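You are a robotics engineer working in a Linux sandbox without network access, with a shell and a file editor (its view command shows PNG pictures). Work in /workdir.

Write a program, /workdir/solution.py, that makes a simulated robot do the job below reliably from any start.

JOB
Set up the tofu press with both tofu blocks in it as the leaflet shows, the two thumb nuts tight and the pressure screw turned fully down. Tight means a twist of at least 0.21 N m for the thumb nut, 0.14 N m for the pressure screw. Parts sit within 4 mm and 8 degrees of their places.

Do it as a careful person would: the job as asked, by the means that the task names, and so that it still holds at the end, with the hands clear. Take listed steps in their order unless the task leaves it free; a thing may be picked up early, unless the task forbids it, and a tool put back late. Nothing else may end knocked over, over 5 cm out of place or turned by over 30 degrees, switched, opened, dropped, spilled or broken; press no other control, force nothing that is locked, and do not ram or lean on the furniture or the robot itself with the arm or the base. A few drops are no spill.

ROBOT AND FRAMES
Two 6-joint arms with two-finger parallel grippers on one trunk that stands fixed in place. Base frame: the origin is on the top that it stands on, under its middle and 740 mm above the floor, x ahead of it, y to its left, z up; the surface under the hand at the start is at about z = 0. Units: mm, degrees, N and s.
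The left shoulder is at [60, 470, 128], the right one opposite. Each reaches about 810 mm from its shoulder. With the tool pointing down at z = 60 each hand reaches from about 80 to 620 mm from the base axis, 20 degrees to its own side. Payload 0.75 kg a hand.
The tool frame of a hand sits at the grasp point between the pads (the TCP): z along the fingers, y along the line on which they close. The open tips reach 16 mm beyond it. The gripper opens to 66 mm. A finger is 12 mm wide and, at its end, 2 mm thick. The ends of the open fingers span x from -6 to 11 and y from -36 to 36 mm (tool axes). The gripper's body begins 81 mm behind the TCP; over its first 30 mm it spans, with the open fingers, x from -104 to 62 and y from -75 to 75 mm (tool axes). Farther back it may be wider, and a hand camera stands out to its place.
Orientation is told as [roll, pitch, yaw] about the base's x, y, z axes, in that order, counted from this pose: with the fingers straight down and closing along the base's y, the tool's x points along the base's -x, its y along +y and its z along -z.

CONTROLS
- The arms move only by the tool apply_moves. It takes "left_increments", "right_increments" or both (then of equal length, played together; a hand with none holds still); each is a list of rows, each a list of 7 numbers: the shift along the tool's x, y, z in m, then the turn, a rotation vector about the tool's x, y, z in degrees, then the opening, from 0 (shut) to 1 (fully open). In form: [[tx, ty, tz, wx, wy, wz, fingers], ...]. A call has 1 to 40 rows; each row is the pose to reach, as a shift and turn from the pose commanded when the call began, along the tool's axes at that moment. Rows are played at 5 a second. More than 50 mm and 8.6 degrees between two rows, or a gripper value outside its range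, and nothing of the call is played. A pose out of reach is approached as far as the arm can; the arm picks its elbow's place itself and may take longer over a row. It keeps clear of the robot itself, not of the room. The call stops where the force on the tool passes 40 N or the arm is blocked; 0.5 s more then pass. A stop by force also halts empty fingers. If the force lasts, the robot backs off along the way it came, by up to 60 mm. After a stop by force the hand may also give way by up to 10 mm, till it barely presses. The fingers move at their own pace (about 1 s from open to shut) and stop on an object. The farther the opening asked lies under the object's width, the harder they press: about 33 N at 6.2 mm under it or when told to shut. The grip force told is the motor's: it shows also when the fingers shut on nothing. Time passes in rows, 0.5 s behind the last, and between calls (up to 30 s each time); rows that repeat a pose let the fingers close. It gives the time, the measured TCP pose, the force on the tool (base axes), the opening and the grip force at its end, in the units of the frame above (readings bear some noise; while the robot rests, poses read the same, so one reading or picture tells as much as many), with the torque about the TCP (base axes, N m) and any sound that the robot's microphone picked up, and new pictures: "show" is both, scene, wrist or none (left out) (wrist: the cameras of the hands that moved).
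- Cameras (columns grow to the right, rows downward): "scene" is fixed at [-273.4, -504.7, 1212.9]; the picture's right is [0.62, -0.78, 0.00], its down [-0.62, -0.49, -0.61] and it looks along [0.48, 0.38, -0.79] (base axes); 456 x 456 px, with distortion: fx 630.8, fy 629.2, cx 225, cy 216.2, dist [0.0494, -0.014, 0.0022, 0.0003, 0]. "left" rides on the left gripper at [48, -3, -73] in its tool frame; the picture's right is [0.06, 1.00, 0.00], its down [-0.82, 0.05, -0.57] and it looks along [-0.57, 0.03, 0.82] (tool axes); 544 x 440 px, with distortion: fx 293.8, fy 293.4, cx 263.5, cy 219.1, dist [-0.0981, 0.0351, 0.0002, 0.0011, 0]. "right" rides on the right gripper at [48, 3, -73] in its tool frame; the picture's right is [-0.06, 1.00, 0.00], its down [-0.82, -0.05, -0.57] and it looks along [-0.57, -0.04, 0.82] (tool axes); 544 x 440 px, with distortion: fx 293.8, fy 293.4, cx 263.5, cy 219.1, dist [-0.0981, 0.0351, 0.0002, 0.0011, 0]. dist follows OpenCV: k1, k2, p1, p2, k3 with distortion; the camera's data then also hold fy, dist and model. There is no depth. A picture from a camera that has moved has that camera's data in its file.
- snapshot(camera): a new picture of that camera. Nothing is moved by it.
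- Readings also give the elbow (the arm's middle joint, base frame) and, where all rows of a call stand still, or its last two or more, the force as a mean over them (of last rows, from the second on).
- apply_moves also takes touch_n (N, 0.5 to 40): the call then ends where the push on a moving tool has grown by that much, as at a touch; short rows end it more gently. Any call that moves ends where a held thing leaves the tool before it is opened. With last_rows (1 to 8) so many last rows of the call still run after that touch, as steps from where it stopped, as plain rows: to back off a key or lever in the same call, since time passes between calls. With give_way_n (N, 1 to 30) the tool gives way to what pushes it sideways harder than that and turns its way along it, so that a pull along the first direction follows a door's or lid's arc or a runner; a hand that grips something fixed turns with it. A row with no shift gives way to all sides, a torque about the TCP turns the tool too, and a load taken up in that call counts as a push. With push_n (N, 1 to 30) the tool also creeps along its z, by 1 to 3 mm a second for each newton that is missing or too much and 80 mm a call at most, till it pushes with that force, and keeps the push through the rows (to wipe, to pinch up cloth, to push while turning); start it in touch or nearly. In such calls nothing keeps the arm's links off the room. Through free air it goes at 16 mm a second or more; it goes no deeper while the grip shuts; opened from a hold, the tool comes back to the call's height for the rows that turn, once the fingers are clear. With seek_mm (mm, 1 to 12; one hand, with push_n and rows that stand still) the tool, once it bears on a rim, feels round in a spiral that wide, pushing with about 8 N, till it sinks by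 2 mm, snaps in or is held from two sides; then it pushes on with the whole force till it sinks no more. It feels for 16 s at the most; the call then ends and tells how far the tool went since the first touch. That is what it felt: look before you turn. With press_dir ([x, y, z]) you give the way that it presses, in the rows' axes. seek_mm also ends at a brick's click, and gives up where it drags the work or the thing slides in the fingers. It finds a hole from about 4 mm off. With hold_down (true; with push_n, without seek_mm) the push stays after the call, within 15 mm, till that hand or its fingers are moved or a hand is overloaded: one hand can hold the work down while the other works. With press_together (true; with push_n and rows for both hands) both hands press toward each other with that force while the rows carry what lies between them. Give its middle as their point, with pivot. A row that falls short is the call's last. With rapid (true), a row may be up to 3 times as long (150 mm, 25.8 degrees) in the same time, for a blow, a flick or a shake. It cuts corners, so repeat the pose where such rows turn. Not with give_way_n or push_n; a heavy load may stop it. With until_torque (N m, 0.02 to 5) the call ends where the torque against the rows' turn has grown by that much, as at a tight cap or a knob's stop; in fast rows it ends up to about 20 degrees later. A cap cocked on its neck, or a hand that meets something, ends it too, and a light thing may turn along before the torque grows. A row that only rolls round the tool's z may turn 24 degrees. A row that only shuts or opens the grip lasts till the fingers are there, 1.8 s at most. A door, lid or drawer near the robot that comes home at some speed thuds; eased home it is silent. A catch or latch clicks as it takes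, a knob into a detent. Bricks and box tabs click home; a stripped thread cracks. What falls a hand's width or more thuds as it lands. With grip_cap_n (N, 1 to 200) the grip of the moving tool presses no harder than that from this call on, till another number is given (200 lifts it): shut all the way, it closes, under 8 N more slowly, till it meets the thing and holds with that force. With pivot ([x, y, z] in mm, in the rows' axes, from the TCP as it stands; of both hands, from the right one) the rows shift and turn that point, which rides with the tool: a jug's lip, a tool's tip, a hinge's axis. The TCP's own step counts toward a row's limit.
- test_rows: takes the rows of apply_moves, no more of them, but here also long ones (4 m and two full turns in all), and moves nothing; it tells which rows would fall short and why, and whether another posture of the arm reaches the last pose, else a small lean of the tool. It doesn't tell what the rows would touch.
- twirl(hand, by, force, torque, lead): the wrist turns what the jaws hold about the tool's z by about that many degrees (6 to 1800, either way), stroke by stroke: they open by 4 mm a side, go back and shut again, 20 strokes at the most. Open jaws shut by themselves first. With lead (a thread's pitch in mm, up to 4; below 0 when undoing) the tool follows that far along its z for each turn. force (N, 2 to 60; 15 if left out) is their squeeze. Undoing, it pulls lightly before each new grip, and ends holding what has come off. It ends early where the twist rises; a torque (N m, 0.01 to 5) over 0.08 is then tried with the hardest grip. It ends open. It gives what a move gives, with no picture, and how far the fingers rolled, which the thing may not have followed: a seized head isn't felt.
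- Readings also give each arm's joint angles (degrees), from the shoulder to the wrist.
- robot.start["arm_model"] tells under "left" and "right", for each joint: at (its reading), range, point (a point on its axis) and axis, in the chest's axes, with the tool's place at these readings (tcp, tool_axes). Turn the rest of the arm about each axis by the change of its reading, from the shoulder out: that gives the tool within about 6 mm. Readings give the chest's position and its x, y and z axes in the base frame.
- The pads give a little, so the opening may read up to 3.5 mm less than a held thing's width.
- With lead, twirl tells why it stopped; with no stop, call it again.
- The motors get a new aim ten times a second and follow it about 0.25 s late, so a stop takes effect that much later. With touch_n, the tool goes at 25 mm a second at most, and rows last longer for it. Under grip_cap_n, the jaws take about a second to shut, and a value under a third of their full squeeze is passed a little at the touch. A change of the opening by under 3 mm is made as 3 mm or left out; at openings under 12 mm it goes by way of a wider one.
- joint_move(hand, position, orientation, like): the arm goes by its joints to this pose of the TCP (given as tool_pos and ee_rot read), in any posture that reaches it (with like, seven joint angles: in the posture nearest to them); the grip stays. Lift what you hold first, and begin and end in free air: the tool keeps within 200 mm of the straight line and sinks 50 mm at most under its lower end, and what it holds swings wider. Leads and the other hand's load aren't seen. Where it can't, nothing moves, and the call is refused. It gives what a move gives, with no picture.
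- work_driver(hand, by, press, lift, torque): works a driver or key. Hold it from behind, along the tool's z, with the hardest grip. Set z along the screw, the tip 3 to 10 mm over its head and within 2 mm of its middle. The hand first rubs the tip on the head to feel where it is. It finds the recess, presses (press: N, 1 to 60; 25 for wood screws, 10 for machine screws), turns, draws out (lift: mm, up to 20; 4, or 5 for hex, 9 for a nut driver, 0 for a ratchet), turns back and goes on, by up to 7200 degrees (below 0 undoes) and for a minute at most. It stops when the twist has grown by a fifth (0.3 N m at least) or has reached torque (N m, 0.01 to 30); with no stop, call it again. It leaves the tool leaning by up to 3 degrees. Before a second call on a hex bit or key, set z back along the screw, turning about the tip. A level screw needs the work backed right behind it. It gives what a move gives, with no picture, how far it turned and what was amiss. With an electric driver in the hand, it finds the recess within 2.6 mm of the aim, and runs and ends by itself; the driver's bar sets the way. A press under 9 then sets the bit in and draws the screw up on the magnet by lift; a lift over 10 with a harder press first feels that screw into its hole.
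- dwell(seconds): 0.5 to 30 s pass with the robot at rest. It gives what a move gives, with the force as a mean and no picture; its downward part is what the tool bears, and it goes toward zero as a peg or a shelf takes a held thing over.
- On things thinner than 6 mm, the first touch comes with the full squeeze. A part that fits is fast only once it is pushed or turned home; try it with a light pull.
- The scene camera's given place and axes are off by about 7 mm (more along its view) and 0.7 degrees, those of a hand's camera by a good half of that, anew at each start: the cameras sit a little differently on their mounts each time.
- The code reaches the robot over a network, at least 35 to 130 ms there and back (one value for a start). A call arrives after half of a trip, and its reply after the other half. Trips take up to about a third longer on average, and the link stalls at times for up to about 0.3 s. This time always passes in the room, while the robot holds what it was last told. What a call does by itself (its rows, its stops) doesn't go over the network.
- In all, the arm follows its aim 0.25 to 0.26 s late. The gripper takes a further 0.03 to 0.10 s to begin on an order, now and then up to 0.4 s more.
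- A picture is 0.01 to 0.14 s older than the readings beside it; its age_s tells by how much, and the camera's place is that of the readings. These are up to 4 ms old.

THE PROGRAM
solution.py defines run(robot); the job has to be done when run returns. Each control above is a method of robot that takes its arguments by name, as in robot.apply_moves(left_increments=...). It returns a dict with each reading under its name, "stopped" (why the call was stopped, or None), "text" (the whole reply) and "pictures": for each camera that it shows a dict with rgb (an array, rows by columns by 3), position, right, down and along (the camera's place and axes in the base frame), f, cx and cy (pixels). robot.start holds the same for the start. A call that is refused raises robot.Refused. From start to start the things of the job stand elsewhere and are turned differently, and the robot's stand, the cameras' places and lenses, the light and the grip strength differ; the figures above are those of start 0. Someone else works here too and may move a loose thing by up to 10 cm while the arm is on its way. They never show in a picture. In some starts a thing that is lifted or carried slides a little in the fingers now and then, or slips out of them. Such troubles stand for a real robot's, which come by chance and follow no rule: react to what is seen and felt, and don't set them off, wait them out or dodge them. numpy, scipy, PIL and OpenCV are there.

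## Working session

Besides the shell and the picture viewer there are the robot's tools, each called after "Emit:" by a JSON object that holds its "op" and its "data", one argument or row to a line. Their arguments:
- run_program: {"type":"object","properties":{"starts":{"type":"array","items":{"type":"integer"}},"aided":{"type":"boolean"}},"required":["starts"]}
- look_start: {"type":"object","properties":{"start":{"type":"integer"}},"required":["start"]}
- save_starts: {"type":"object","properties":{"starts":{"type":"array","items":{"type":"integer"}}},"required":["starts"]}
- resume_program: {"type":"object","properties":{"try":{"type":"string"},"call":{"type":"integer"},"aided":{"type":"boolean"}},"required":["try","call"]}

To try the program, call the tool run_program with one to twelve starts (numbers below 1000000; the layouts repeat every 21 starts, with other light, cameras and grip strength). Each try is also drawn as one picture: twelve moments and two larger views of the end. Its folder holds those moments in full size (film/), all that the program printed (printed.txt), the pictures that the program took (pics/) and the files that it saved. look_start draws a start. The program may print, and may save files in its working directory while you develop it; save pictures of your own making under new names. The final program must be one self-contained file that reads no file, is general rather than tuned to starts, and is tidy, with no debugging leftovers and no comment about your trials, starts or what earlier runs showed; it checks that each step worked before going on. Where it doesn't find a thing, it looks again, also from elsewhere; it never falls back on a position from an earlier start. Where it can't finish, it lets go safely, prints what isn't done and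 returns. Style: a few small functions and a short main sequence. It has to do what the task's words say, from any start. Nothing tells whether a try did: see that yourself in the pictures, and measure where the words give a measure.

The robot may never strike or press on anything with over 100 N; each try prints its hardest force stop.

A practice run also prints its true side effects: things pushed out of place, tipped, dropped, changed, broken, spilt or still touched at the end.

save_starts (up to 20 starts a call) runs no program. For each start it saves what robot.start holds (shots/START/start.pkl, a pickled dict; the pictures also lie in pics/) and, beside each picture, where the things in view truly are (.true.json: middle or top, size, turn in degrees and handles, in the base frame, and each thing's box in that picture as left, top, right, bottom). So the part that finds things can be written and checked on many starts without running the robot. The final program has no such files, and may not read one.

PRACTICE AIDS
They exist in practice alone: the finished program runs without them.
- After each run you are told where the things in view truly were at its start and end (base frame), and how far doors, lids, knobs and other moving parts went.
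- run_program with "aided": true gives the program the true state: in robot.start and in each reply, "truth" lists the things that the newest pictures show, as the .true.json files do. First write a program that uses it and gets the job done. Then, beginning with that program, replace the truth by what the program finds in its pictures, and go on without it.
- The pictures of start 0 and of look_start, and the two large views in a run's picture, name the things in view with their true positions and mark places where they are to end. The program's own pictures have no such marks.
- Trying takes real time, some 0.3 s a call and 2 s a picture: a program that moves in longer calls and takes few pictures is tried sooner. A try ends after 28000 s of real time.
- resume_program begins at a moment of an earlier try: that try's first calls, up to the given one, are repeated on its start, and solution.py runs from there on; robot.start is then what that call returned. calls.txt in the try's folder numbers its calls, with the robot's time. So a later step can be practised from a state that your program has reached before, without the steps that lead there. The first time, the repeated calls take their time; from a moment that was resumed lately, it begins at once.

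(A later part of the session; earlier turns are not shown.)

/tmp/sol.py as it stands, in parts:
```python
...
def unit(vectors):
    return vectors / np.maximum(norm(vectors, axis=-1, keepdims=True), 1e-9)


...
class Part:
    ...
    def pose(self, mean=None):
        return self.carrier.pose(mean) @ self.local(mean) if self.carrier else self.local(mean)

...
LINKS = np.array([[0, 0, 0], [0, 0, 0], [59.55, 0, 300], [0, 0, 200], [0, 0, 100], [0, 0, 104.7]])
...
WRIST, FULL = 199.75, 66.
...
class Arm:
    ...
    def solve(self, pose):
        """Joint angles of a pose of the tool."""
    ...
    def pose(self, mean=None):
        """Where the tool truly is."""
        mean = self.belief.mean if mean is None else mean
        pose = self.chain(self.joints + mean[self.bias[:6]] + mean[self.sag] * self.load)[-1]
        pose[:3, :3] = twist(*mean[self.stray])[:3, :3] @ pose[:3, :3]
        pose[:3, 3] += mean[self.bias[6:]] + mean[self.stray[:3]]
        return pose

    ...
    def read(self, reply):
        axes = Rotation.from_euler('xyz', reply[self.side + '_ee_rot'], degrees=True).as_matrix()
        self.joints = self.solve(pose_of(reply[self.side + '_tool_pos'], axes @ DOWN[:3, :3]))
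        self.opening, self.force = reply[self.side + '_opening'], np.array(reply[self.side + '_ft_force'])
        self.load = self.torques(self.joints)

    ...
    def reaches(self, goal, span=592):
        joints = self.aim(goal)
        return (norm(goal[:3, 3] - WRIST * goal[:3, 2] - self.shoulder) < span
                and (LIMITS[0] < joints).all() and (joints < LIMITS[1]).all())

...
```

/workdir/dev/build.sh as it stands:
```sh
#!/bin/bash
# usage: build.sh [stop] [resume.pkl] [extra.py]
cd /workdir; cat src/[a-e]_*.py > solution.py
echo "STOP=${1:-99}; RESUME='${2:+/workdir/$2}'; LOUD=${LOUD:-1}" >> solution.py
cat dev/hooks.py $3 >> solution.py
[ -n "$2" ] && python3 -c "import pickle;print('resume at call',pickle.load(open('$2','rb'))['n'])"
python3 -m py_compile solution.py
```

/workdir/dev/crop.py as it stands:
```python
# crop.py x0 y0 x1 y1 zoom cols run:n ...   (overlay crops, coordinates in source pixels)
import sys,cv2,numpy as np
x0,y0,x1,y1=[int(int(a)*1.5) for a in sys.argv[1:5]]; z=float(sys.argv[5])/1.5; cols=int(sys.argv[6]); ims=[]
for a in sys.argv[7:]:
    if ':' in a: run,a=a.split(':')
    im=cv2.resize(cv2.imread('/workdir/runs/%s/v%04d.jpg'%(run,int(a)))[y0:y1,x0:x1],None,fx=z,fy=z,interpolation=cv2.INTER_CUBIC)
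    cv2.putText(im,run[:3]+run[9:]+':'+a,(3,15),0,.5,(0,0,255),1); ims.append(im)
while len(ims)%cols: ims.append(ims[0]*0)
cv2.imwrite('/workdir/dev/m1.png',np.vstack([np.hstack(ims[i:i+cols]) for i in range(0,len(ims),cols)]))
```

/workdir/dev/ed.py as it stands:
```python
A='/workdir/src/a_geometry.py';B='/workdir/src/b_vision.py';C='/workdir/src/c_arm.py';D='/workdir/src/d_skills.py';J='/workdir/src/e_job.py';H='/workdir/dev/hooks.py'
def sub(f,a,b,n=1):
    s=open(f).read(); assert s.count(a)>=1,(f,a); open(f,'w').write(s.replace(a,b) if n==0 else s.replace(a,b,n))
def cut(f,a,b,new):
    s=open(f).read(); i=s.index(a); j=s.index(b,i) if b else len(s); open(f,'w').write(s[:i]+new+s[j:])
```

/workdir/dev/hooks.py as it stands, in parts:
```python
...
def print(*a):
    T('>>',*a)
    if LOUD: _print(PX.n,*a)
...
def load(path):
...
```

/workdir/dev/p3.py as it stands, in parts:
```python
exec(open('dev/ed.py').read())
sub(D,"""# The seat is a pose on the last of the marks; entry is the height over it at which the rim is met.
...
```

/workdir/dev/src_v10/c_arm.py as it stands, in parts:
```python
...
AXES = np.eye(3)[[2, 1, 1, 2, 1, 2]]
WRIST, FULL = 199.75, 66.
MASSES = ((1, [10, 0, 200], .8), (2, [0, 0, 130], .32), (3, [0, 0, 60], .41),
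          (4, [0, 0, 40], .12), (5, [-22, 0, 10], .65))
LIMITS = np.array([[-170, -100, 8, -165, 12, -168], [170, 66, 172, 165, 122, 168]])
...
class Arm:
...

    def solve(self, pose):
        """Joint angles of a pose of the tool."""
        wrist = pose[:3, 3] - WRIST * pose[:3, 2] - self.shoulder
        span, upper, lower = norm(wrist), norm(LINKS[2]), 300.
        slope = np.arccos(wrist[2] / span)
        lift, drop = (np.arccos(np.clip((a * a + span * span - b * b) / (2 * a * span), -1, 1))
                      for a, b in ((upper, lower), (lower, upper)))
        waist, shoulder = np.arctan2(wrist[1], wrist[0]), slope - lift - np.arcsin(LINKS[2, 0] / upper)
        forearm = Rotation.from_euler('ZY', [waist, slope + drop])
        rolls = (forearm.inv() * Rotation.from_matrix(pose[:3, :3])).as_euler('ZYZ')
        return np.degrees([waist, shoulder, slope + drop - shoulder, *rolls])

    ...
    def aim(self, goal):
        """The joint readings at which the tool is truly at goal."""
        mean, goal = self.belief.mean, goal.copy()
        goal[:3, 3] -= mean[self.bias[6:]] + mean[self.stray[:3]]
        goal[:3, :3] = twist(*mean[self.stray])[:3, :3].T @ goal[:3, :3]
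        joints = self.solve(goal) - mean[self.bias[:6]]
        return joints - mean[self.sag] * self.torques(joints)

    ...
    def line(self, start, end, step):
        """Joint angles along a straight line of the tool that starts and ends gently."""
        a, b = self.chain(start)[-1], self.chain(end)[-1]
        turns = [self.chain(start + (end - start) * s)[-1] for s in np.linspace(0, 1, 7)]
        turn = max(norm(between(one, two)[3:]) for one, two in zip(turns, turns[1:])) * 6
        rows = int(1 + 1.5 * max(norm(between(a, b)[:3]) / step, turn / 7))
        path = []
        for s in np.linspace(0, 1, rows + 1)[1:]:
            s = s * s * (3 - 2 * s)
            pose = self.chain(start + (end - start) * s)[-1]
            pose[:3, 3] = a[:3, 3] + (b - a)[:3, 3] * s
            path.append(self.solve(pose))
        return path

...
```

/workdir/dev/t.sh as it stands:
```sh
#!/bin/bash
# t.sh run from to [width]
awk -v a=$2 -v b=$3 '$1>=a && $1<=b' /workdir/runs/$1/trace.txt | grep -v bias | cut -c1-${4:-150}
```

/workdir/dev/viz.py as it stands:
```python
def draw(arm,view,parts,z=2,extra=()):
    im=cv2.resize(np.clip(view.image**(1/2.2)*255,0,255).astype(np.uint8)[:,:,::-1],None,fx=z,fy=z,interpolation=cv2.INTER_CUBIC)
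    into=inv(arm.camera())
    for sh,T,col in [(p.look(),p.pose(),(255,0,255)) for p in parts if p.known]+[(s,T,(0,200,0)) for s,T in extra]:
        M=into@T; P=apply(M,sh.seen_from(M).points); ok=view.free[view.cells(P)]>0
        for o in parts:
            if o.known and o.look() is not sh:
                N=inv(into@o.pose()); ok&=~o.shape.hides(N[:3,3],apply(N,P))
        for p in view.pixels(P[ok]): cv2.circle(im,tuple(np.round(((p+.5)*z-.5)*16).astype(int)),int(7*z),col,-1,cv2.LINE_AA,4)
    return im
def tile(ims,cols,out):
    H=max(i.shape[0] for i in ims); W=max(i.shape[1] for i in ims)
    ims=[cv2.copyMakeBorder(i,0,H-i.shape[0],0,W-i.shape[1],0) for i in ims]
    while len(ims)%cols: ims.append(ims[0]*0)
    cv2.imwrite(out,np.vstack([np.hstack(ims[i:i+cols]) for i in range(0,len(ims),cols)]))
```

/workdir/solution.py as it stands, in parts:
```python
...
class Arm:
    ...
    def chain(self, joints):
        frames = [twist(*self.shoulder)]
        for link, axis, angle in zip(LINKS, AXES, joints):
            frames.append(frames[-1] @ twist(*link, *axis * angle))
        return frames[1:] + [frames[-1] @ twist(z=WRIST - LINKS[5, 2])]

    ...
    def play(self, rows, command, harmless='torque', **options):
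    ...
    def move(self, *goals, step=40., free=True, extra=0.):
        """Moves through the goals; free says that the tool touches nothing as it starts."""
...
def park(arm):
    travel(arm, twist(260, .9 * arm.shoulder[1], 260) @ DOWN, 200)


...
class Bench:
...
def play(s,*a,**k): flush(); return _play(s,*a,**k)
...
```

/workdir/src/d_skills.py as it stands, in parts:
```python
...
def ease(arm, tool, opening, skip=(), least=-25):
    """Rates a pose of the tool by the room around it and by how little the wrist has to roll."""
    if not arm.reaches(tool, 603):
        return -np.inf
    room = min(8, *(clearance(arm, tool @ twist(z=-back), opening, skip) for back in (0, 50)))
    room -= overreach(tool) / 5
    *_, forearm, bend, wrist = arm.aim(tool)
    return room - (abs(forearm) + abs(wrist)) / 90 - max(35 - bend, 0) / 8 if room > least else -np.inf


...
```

```bash
cd /workdir && awk '$1>=439 && $1<=476' runs/066_start282/trace.txt | grep -E "obs base|obs cross|bias" | cut -c1-150; python3 dev/crop.py 70 40 470 400 1.0 4 066_start282:440 446 452 455 459 468 475 440; python3 - <<'E'
import pickle
for n in (440,446,452,455,459,468,475):
    d=pickle.load(open('/workdir/runs/066_start282/l%04d.pkl'%n,'rb')); print(n,d['pic'].get('age_s'),[t for t in d['truth'] if t['name']=='thumb nut'][:1])
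E
```

```text
440    bias [-0.1 -0.6  0.4  2.3 -2.9 -1.2 -1.1 -0.4  0.3] [-0.6 -0.5]
440    obs base 0.7639741917035138 r0.76 s0.94/181 shift [ 0.3  0.4  0.  -0.  -0.  -0. ] at [239.2  -9.9   0.6]
440    obs cross bar 0.7182063135864984 r0.72 s0.81/147 r0.72 s0.86/147 shift [ 0. -0. -0. -0. -0.  0.] at [239.7  -9.7 113.9]
446    bias [-0.1 -0.6  0.4  2.3 -2.9 -1.2 -1.2 -0.4  0.2] [-0.6 -0.5]
446    obs base 0.7738052847469461 r0.77 s0.97/141 shift [-0.2 -0.1  0.  -0.   0.  -0. ] at [239.1  -9.9   0.6]
446    obs cross bar 0.523788121601903 r0.52 s0.66/91 r0.63 s0.89/91 r0.55 s0.66/91 r0.62 s0.86/90 shift [ 0. -0. -0.  0. -0.  0.] at [239.5  -9.8 113
452    bias [-0.1 -0.6  0.3  2.3 -2.9 -1.2 -1.2 -0.4  0.1] [-0.6 -0.5]
455    bias [-0.1 -0.6  0.3  2.3 -2.9 -1.2 -1.2 -0.4  0.1] [-0.6 -0.5]
455    obs base 0.698484978471592 r0.36 r0.32 r0.70 s0.81/130 shift [ 6.9  9.4  0.2 -0.1  0.1  0.1] at [246.3  -0.8   0.8]
455    obs cross bar 0.5626935517051381 r0.48 s0.46/128 r0.47 r0.56 s0.55/132 r0.57 s0.69/138 shift [-0.7 -1.4 -0.   0.1 -0.   0.3] at [245.8  -2.9 11
459    bias [-0.1 -0.6  0.3  2.3 -2.9 -1.2 -1.2 -0.4  0.1] [-0.6 -0.4]
459    obs base 0 r0.38 r0.46 r0.40 r0.56 s0.50/99 shift [ 0.  0. -0.  0. -0.  0.] at [246.2  -0.9   0.7]
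459    obs cross bar 0 r0.25 r0.28 r0.30 r0.31 shift [ 0. -0.  0. -0.  0. -0.] at [245.8  -2.9 114. ]
468    bias [-0.1 -0.6  0.3  2.3 -2.9 -1.2 -1.2 -0.4  0.1] [-0.6 -0.4]
468    obs base 0.6238484476545714 r0.41 r0.53 s0.61/163 r0.62 s0.79/188 shift [-5.2 -9.1  0.2 -0.2  0.   0.3] at [240.7  -9.8   0.9]
468    obs cross bar 0.6306045665854548 r0.63 s0.72/129 r0.68 s0.86/130 r0.64 s0.72/131 r0.71 s0.86/131 shift [ 0.5  1.  -0.  -0.1 -0.  -0.1] at [240.
475    bias [-0.1 -0.6  0.3  2.3 -2.9 -1.2 -1.2 -0.4  0.1] [-0.6 -0.3]
475    obs base 0.7210246903762376 r0.72 s0.96/114 shift [-0.6 -0.2 -0.1 -0.   0.1 -0. ] at [240.1 -10.1   0.8]
475    obs cross bar 0.5536638192772367 r0.55 s0.74/109 r0.65 s0.88/109 r0.58 s0.72/107 r0.66 s0.89/110 shift [-0.  -0.  -0.   0.  -0.  -0.1] at [240.
440 0.02 [{'name': 'thumb nut', 'centre': [327.0, -17.0, 190.0], 'size': [30.0, 30.0, 16.0], 'yaw': -152.0, 'tilt': 1, 'foot_top_z': [182.0, 198.0]}]
446 0.044 [{'name': 'thumb nut', 'centre': [329.0, -15.0, 156.0], 'size': [30.0, 30.0, 16.0], 'yaw': -152.0, 'tilt': 0, 'foot_top_z': [147.0, 164.0]}]
452 0.038 [{'name': 'thumb nut', 'centre': [328.0, -13.0, 199.0], 'size': [30.0, 30.0, 16.0], 'yaw': -146.0, 'tilt': 2, 'foot_top_z': [190.0, 208.0]}]
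455 0.025 [{'name': 'thumb nut', 'centre': [327.0, -20.0, 168.0], 'size': [30.0, 30.0, 16.0], 'yaw': -151.0, 'tilt': 4, 'foot_top_z': [159.0, 178.0]}]
459 0.025 [{'name': 'thumb nut', 'centre': [339.0, -1.0, 171.0], 'size': [30.0, 30.0, 16.0], 'yaw': -152.0, 'tilt': 4, 'foot_top_z': [162.0, 181.0]}]
468 0.045 [{'name': 'thumb nut', 'centre': [332.0, -14.0, 169.0], 'size': [30.0, 30.0, 16.0], 'yaw': -151.0, 'tilt': 1, 'foot_top_z': [161.0, 177.0]}]
475 0.036 [{'name': 'thumb nut', 'centre': [329.0, -14.0, 154.0], 'size': [30.0, 30.0, 16.0], 'yaw': -151.0, 'tilt': 1, 'foot_top_z': [145.0, 162.0]}]
```

View /workdir/dev/m1.png

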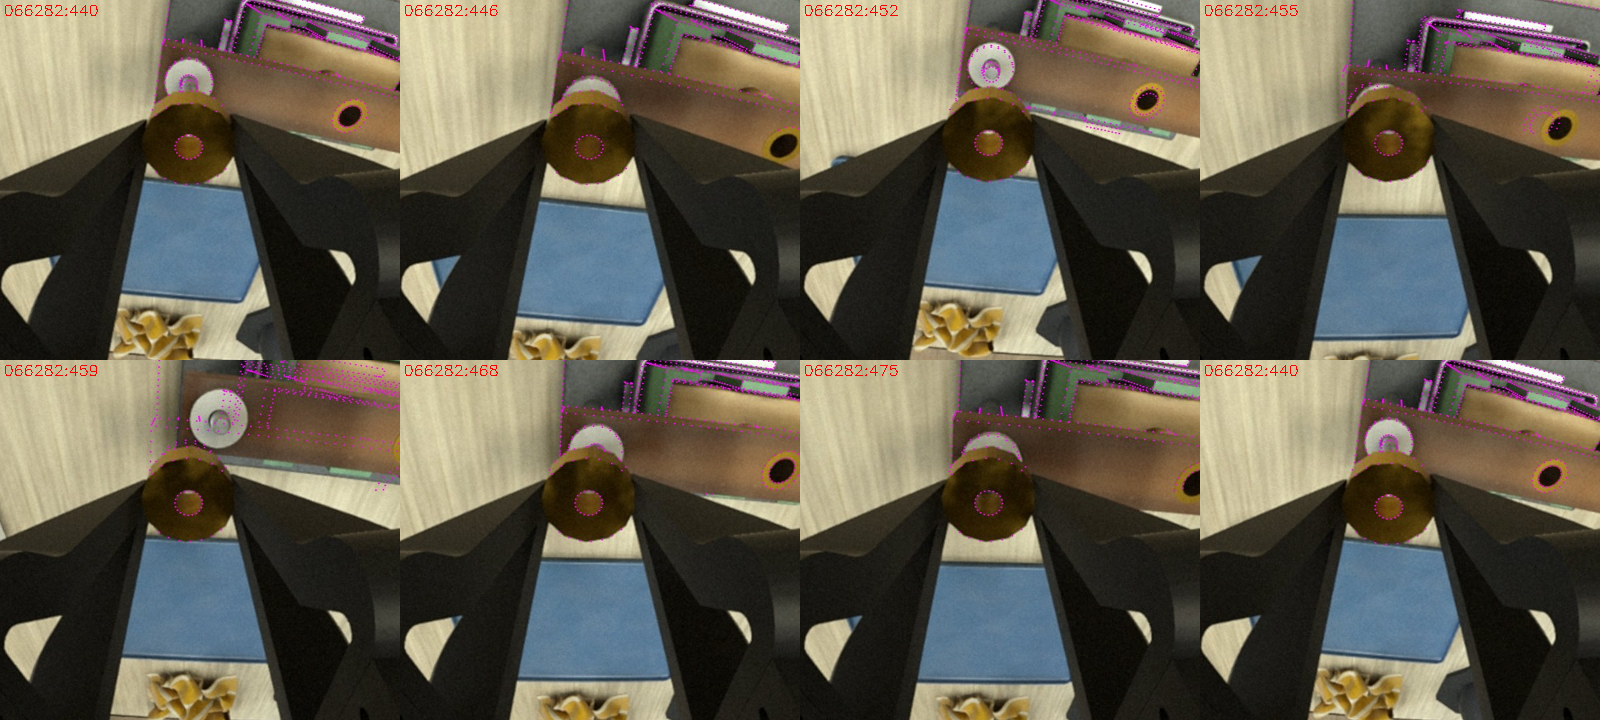

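```bash
cd /workdir && cat src/[a-e]_*.py > solution.py && cat >> solution.py <<'E'

def run(robot):
    np.set_printoptions(precision=1,suppress=True,linewidth=200)
    b=Bench(robot); a=b.right
    park(b.left); 
    for el in (34,26,22,19,17,15,13,11,30):
        sh=56.5-el/2-8
        j=np.array([20,sh,el,0,180-sh-el-15,0.])
        j[4]=min(j[4],115)
        a.move(a.chain(j)[-1])
        print('elbow',el,'cmd',a.command)
        for k in range(4):
            r=a.play(np.zeros((1,6)),a.command)
            print('   ',np.array(r['right_tool_pos']),np.array(r['right_joint angles']),a.force,r['stopped'])
E
echo ok
```

```text
ok
```

Emit:
{"op": "run_program", "data": {
  "starts": [282],
  "aided": true
}}

```text
start 282: the program ran to its end; ended at 43 s after 46 calls; force stops 0; side effects: none; picture: runs/067_start282/film.png
truly, at the start (base frame, mm): tofu press base middle [309.0, -8.0, 71.0], turned -119.0 degrees; drip pan middle [245.0, 270.0, 14.0], turned -89.0 degrees; tofu mold middle [348.0, 271.0, 35.0], turned -89.0 degrees; tofu block middle [442.0, 336.0, 24.0], turned 55.0 degrees; tofu block middle [401.0, 173.0, 24.0], turned -88.0 degrees; pressing plate middle [261.0, -335.0, 19.0], turned -88.0 degrees; cross bar middle [331.0, -332.0, 12.0], turned -88.0 degrees; nylon washer middle [426.0, -259.0, 15.0], turned -88.0 degrees; nylon washer middle [428.0, -319.0, 15.0], turned -88.0 degrees; thumb nut middle [479.0, -257.0, 12.0], turned -88.0 degrees; thumb nut middle [488.0, -366.0, 12.0], turned 164.0 degrees; pressure screw middle [268.0, -249.0, 18.0], turned -70.0 degrees; blue prep tray middle [340.0, 261.0, 6.0], turned -89.0 degrees; beige prep tray middle [364.0, -331.0, 15.0], turned -88.0 degrees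; tofu press leaflet middle [642.0, -1.0, 133.0], turned -91.0 degrees
truly, at the end (base frame, mm): tofu press base middle [309.0, -8.0, 71.0], turned -119.0 degrees; drip pan middle [245.0, 270.0, 14.0], turned -89.0 degrees; tofu mold middle [348.0, 271.0, 35.0], turned -89.0 degrees; tofu block middle [442.0, 336.0, 24.0], turned 55.0 degrees; tofu block middle [401.0, 173.0, 24.0], turned -88.0 degrees; pressing plate middle [261.0, -335.0, 19.0], turned -88.0 degrees; cross bar middle [331.0, -332.0, 12.0], turned -88.0 degrees; nylon washer middle [426.0, -259.0, 15.0], turned -88.0 degrees; nylon washer middle [428.0, -319.0, 15.0], turned -88.0 degrees; thumb nut middle [479.0, -257.0, 12.0], turned -88.0 degrees; thumb nut middle [488.0, -366.0, 12.0], turned 164.0 degrees; pressure screw middle [268.0, -249.0, 18.0], turned -70.0 degrees; napkin middle [322.0, 514.0, 17.0], its own corners [[263.0, 577.0, 1.0], [244.0, 437.0, 1.0], [401.0, 448.0, 1.0], [384.0, 594.0, 1.0]], 25% lying open; blue prep tray middle [340.0, 261.0, 6.0], turned -89.0 degrees; beige prep tray middle [364.0, -331.0, 15.0], turned -88.0 degrees; tofu press leaflet middle [642.0, -1.0, 133.0], turned -91.0 degrees
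bow 19 cmd [ 20.   38.3  17.8   0.1 107.    0.3]
    [ 572.  -284.1  277.5] [ 20.   41.5   0.   16.6  -0.1 108.4   0. ] [6.8 3.5 1.4] None
    [ 571.9 -284.1  277.5] [ 20.   41.5   0.   16.6  -0.1 108.4   0.1] [6.1 3.1 1.6] None
    [ 571.9 -284.1  277.6] [ 20.   41.5   0.   16.6  -0.1 108.4   0.1] [5.8 3.5 1.3] None
    [ 571.8 -284.1  277.7] [ 20.   41.5   0.   16.7  -0.1 108.4   0.1] [6.4 2.1 1.7] None
elbow 17 cmd [ 19.8  38.1  16.5   0.1 107.8  -0.3]
    [ 562.9 -286.4  305.4] [ 20.   39.8   0.   14.1   0.2 110.1   0.1] [-3.4 -0.2 -0.9] None
    [ 562.9 -286.4  306.2] [ 20.   40.    0.   13.6   0.3 110.3   0.1] [-3.6  0.3 -0.5] None
    [ 562.9 -286.5  306.3] [ 20.   40.    0.   13.6   0.3 110.3   0.1] [-3.2 -0.9  0.1] None
    [ 563.  -286.5  306.4] [ 20.   40.    0.   13.5   0.3 110.3   0.1] [-2.2 -1.  -2. ] None
elbow 15 cmd [ 20.2  40.3  14.5  -0.1 108.8  -0.3]
    [ 576.2 -283.1  272.4] [ 20.   41.9   0.   17.1  -0.2 107.3  -0.1] [6.4 2.3 2.7] None
    [ 575.8 -283.3  270.4] [ 20.   41.8   0.   17.5  -0.2 107.3  -0.1] [6.8 2.8 1.5] None
    [ 575.8 -283.2  270.5] [ 20.   41.8   0.   17.5  -0.2 107.3  -0.1] [7.  2.1 2.7] None
    [ 575.7 -283.2  270.5] [ 20.   41.8   0.   17.5  -0.2 107.3  -0.1] [7.5 2.2 2. ] None
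elbow 13 cmd [ 20.2  41.3  11.8   0.1 110.   -0.1]
    [ 568.  -284.1  293.6] [ 20.   40.8   0.   14.6   0.3 109.3   0. ] [5.6 0.6 0.8] None
    [ 567.9 -284.1  293.7] [ 20.   40.8   0.   14.6   0.3 109.3   0. ] [5.5 1.5 0.6] None
    [ 567.8 -284.1  293.7] [ 20.   40.8   0.   14.7   0.3 109.3   0. ] [4.  2.  0.3] None
    [ 567.8 -284.1  293.8] [ 20.   40.8   0.   14.7   0.3 109.3   0. ] [4.6 1.7 1.5] None
elbow 11 cmd [ 19.8  42.1  10.3  -0.1 110.7   0. ]
    [ 570.6 -283.9  288.8] [ 20.   40.9   0.   15.6   0.  108.5  -0.1] [5.8 1.4 2.6] None
    [ 570.6 -284.   288.9] [ 20.   40.9   0.   15.6   0.  108.5  -0.1] [5.2 2.8 1.2] None
    [ 570.6 -284.1  289. ] [ 20.   40.9   0.   15.6   0.  108.5  -0.1] [5.5 3.1 0.8] None
    [ 570.5 -284.2  289.1] [ 20.   40.8   0.   15.6   0.  108.5  -0.1] [4.6 3.3 1.9] None
elbow 30 cmd [ 20.   31.7  29.4   0.  101.3   0.3]
    [ 556.2 -289.9  299.5] [ 20.   31.9   0.   30.1   0.  102.5   0.2] [-10.2  -3.6  -6.8] None
    [ 556.3 -289.6  301.8] [ 20.   32.    0.   29.6   0.  102.5   0.2] [-11.   -4.   -6.5] None
    [ 556.3 -289.6  301.9] [ 20.   32.    0.   29.6   0.  102.5   0.2] [-10.6  -3.5  -6.5] None
    [ 556.4 -289.6  301.9] [ 20.   32.    0.   29.6   0.  102.5   0.2] [-10.1  -3.4  -5.7] None
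```

```bash
cd /workdir && head -22 runs/067_start282/printed.txt
```

```text
elbow 34 cmd [19.8 30.9 32.7 -0.1 99.5 -0.3]
    [ 558.9 -288.7  282.1] [20.1 30.8  0.  35.6 -0.3 98.8 -0.3] [-10.8  -3.5  -6.7] None
    [ 559.  -288.8  282.2] [20.1 30.8  0.  35.6 -0.3 98.8 -0.3] [-10.4  -3.8  -6.2] None
    [ 559.  -288.8  282.2] [20.1 30.8  0.  35.5 -0.3 98.8 -0.3] [-10.6  -3.9  -5.8] None
    [ 559.1 -288.9  282.3] [20.1 30.8  0.  35.5 -0.3 98.8 -0.3] [-10.3  -2.5  -5.5] None
elbow 26 cmd [ 19.8  34.8  24.8   0.1 103.5   0.3]
    [ 565.  -285.4  292.7] [ 20.1  34.9   0.   26.1   0.1 103.2   0.3] [-0.9 -0.1  1.4] None
    [ 564.8 -285.4  292.6] [ 20.1  35.    0.   26.1   0.1 103.2   0.3] [-1.1  0.2  0.4] None
    [ 564.9 -285.5  292.4] [ 20.   35.    0.   26.1   0.1 103.2   0.3] [-1.3  0.7  0.5] None
    [ 564.9 -285.6  292.2] [ 20.   35.    0.   26.2   0.1 103.2   0.3] [-1.2 -0.7  0.8] None
elbow 22 cmd [ 19.8  36.8  20.8  -0.1 105.5  -0.3]
    [ 568.  -285.4  289.2] [ 20.   37.4   0.   22.2  -0.1 105.3  -0.4] [2.1 1.3 3.4] None
    [ 568.  -285.4  289. ] [ 20.   37.4   0.   22.2  -0.1 105.3  -0.4] [1.1 0.3 2.6] None
    [ 568.  -285.5  288.8] [ 20.   37.4   0.   22.2  -0.1 105.3  -0.4] [ 1.3 -0.3  1.8] None
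    [ 568.2 -285.6  288.5] [ 20.   37.4   0.   22.3  -0.1 105.3  -0.4] [0.7 0.1 2.2] None
elbow 19 cmd [ 20.   38.3  17.8   0.1 107.    0.3]
    [ 572.  -284.1  277.5] [ 20.   41.5   0.   16.6  -0.1 108.4   0. ] [6.8 3.5 1.4] None
    [ 571.9 -284.1  277.5] [ 20.   41.5   0.   16.6  -0.1 108.4   0.1] [6.1 3.1 1.6] None
    [ 571.9 -284.1  277.6] [ 20.   41.5   0.   16.6  -0.1 108.4   0.1] [5.8 3.5 1.3] None
    [ 571.8 -284.1  277.7] [ 20.   41.5   0.   16.7  -0.1 108.4   0.1] [6.4 2.1 1.7] None
elbow 17 cmd [ 19.8  38.1  16.5   0.1 107.8  -0.3]
    [ 562.9 -286.4  305.4] [ 20.   39.8   0.   14.1   0.2 110.1   0.1] [-3.4 -0.2 -0.9] None
```

```bash
cd /workdir && python3 - <<'E'
exec(open('dev/ed.py').read())
sub(C,"WRIST, FULL = 199.75, 66.\n","WRIST, FULL = 199.75, 66.\nSPAN = 602.  # from shoulder to wrist; a straighter arm doesn't follow its command\n")
sub(C,'''    def solve(self, pose):
        """Joint angles of a pose of the tool."""
        wrist = pose[:3, 3] - WRIST * pose[:3, 2] - self.shoulder
        span, upper, lower = norm(wrist), norm(LINKS[2]), 300.
        slope = np.arccos(wrist[2] / span)
''','''    def solve(self, pose, longest=np.inf):
        """Joint angles of a pose of the tool, stretching the arm no farther than longest."""
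        wrist = pose[:3, 3] - WRIST * pose[:3, 2] - self.shoulder
        span, upper, lower = min(norm(wrist), longest), norm(LINKS[2]), 300.
        slope = np.arccos(unit(wrist)[2])
''')
sub(C,"joints = self.solve(goal) - mean","joints = self.solve(goal, SPAN) - mean")
sub(C,"path.append(self.solve(pose))","path.append(self.solve(pose, SPAN))")
sub(D,"arm.reaches(tool, 603)","arm.reaches(tool, SPAN)")
E
dev/t.sh 066_start283 660 690 170 | grep -E ">>|obs pressure|glide|op 1|op 5"; python3 dev/crop.py 70 40 470 400 1.0 4 $(ls runs/066_start283 | grep -E "^v06[5-9]" | sed 's/v0//;s/.jpg//' | awk '$1>=660 && $1<=695' | head -8 | sed '1s/^/066_start283:/')
```

```text
660 >> The thumb nut is down and has borne 0.36 N m.
660 >> == step 11 pressure screw
664    obs pressure screw 0.8164782184874378 r0.82 s0.81/78 r0.80 s0.82/80 shift [-0.3 -0.3  0.   1.8  2.4  0.3] at [ 444.5 -406.1   20.6]
667    obs pressure screw 0.8112542635714886 r0.81 s0.71/78 r0.78 s0.80/78 r0.81 s0.69/81 r0.76 s0.75/79 shift [-1.1  0.5 -0.2  0.1 -0.1  1.7] at [ 443.9 -405.9   21.7]
669    obs pressure screw 0.7773866847593249 r0.74 s0.63/71 r0.75 s0.63/73 r0.78 s0.78/71 shift [-3.4  0.6  1.3  2.2 -1.8  3.8] at [ 443.5 -405.2   24. ]
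674    glide True [-0.3 -0.  -0.8] [ 0.1  0.2 -0.1]
675 apply r [ 418.6 -421.9   23. ] F [0.1 1.  5.7] M -0.64 op 18.5 27.9 {'grip_cap_n': 200.0}
676 apply r [ 418.7 -422.    23. ] F [0.  0.6 5.4] M -0.68 op 18.5 27.4 
676 >> pressure screw: the fingers shut to 18 mm on the pressure screw
686    obs pressure screw 0.8455154096991779 r0.85 s0.91/88 shift [-1.8  1.  -0.5 -1.3 -0.2 -0.8] at [ 439.7 -405.9   22.7]
689    obs pressure screw 0.8778137739826106 r0.88 s0.91/86 shift [-1.7  1.   0.2  0.   0.8 -1.3] at [ 438.8 -405.6   24.4]
```

View /workdir/dev/m1.png

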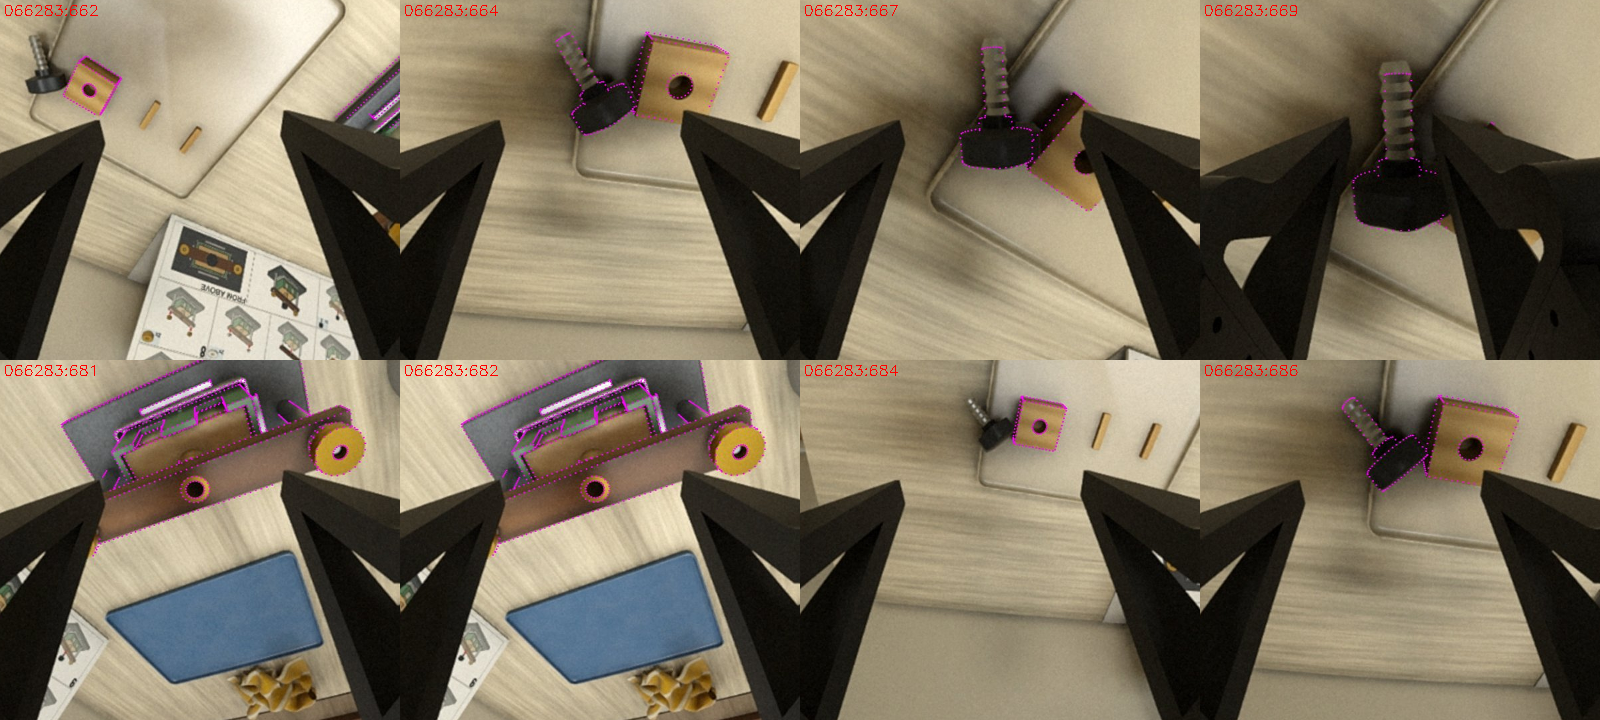

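```bash
cd /workdir && LOUD=0 dev/build.sh
```

```text
(no output)
```

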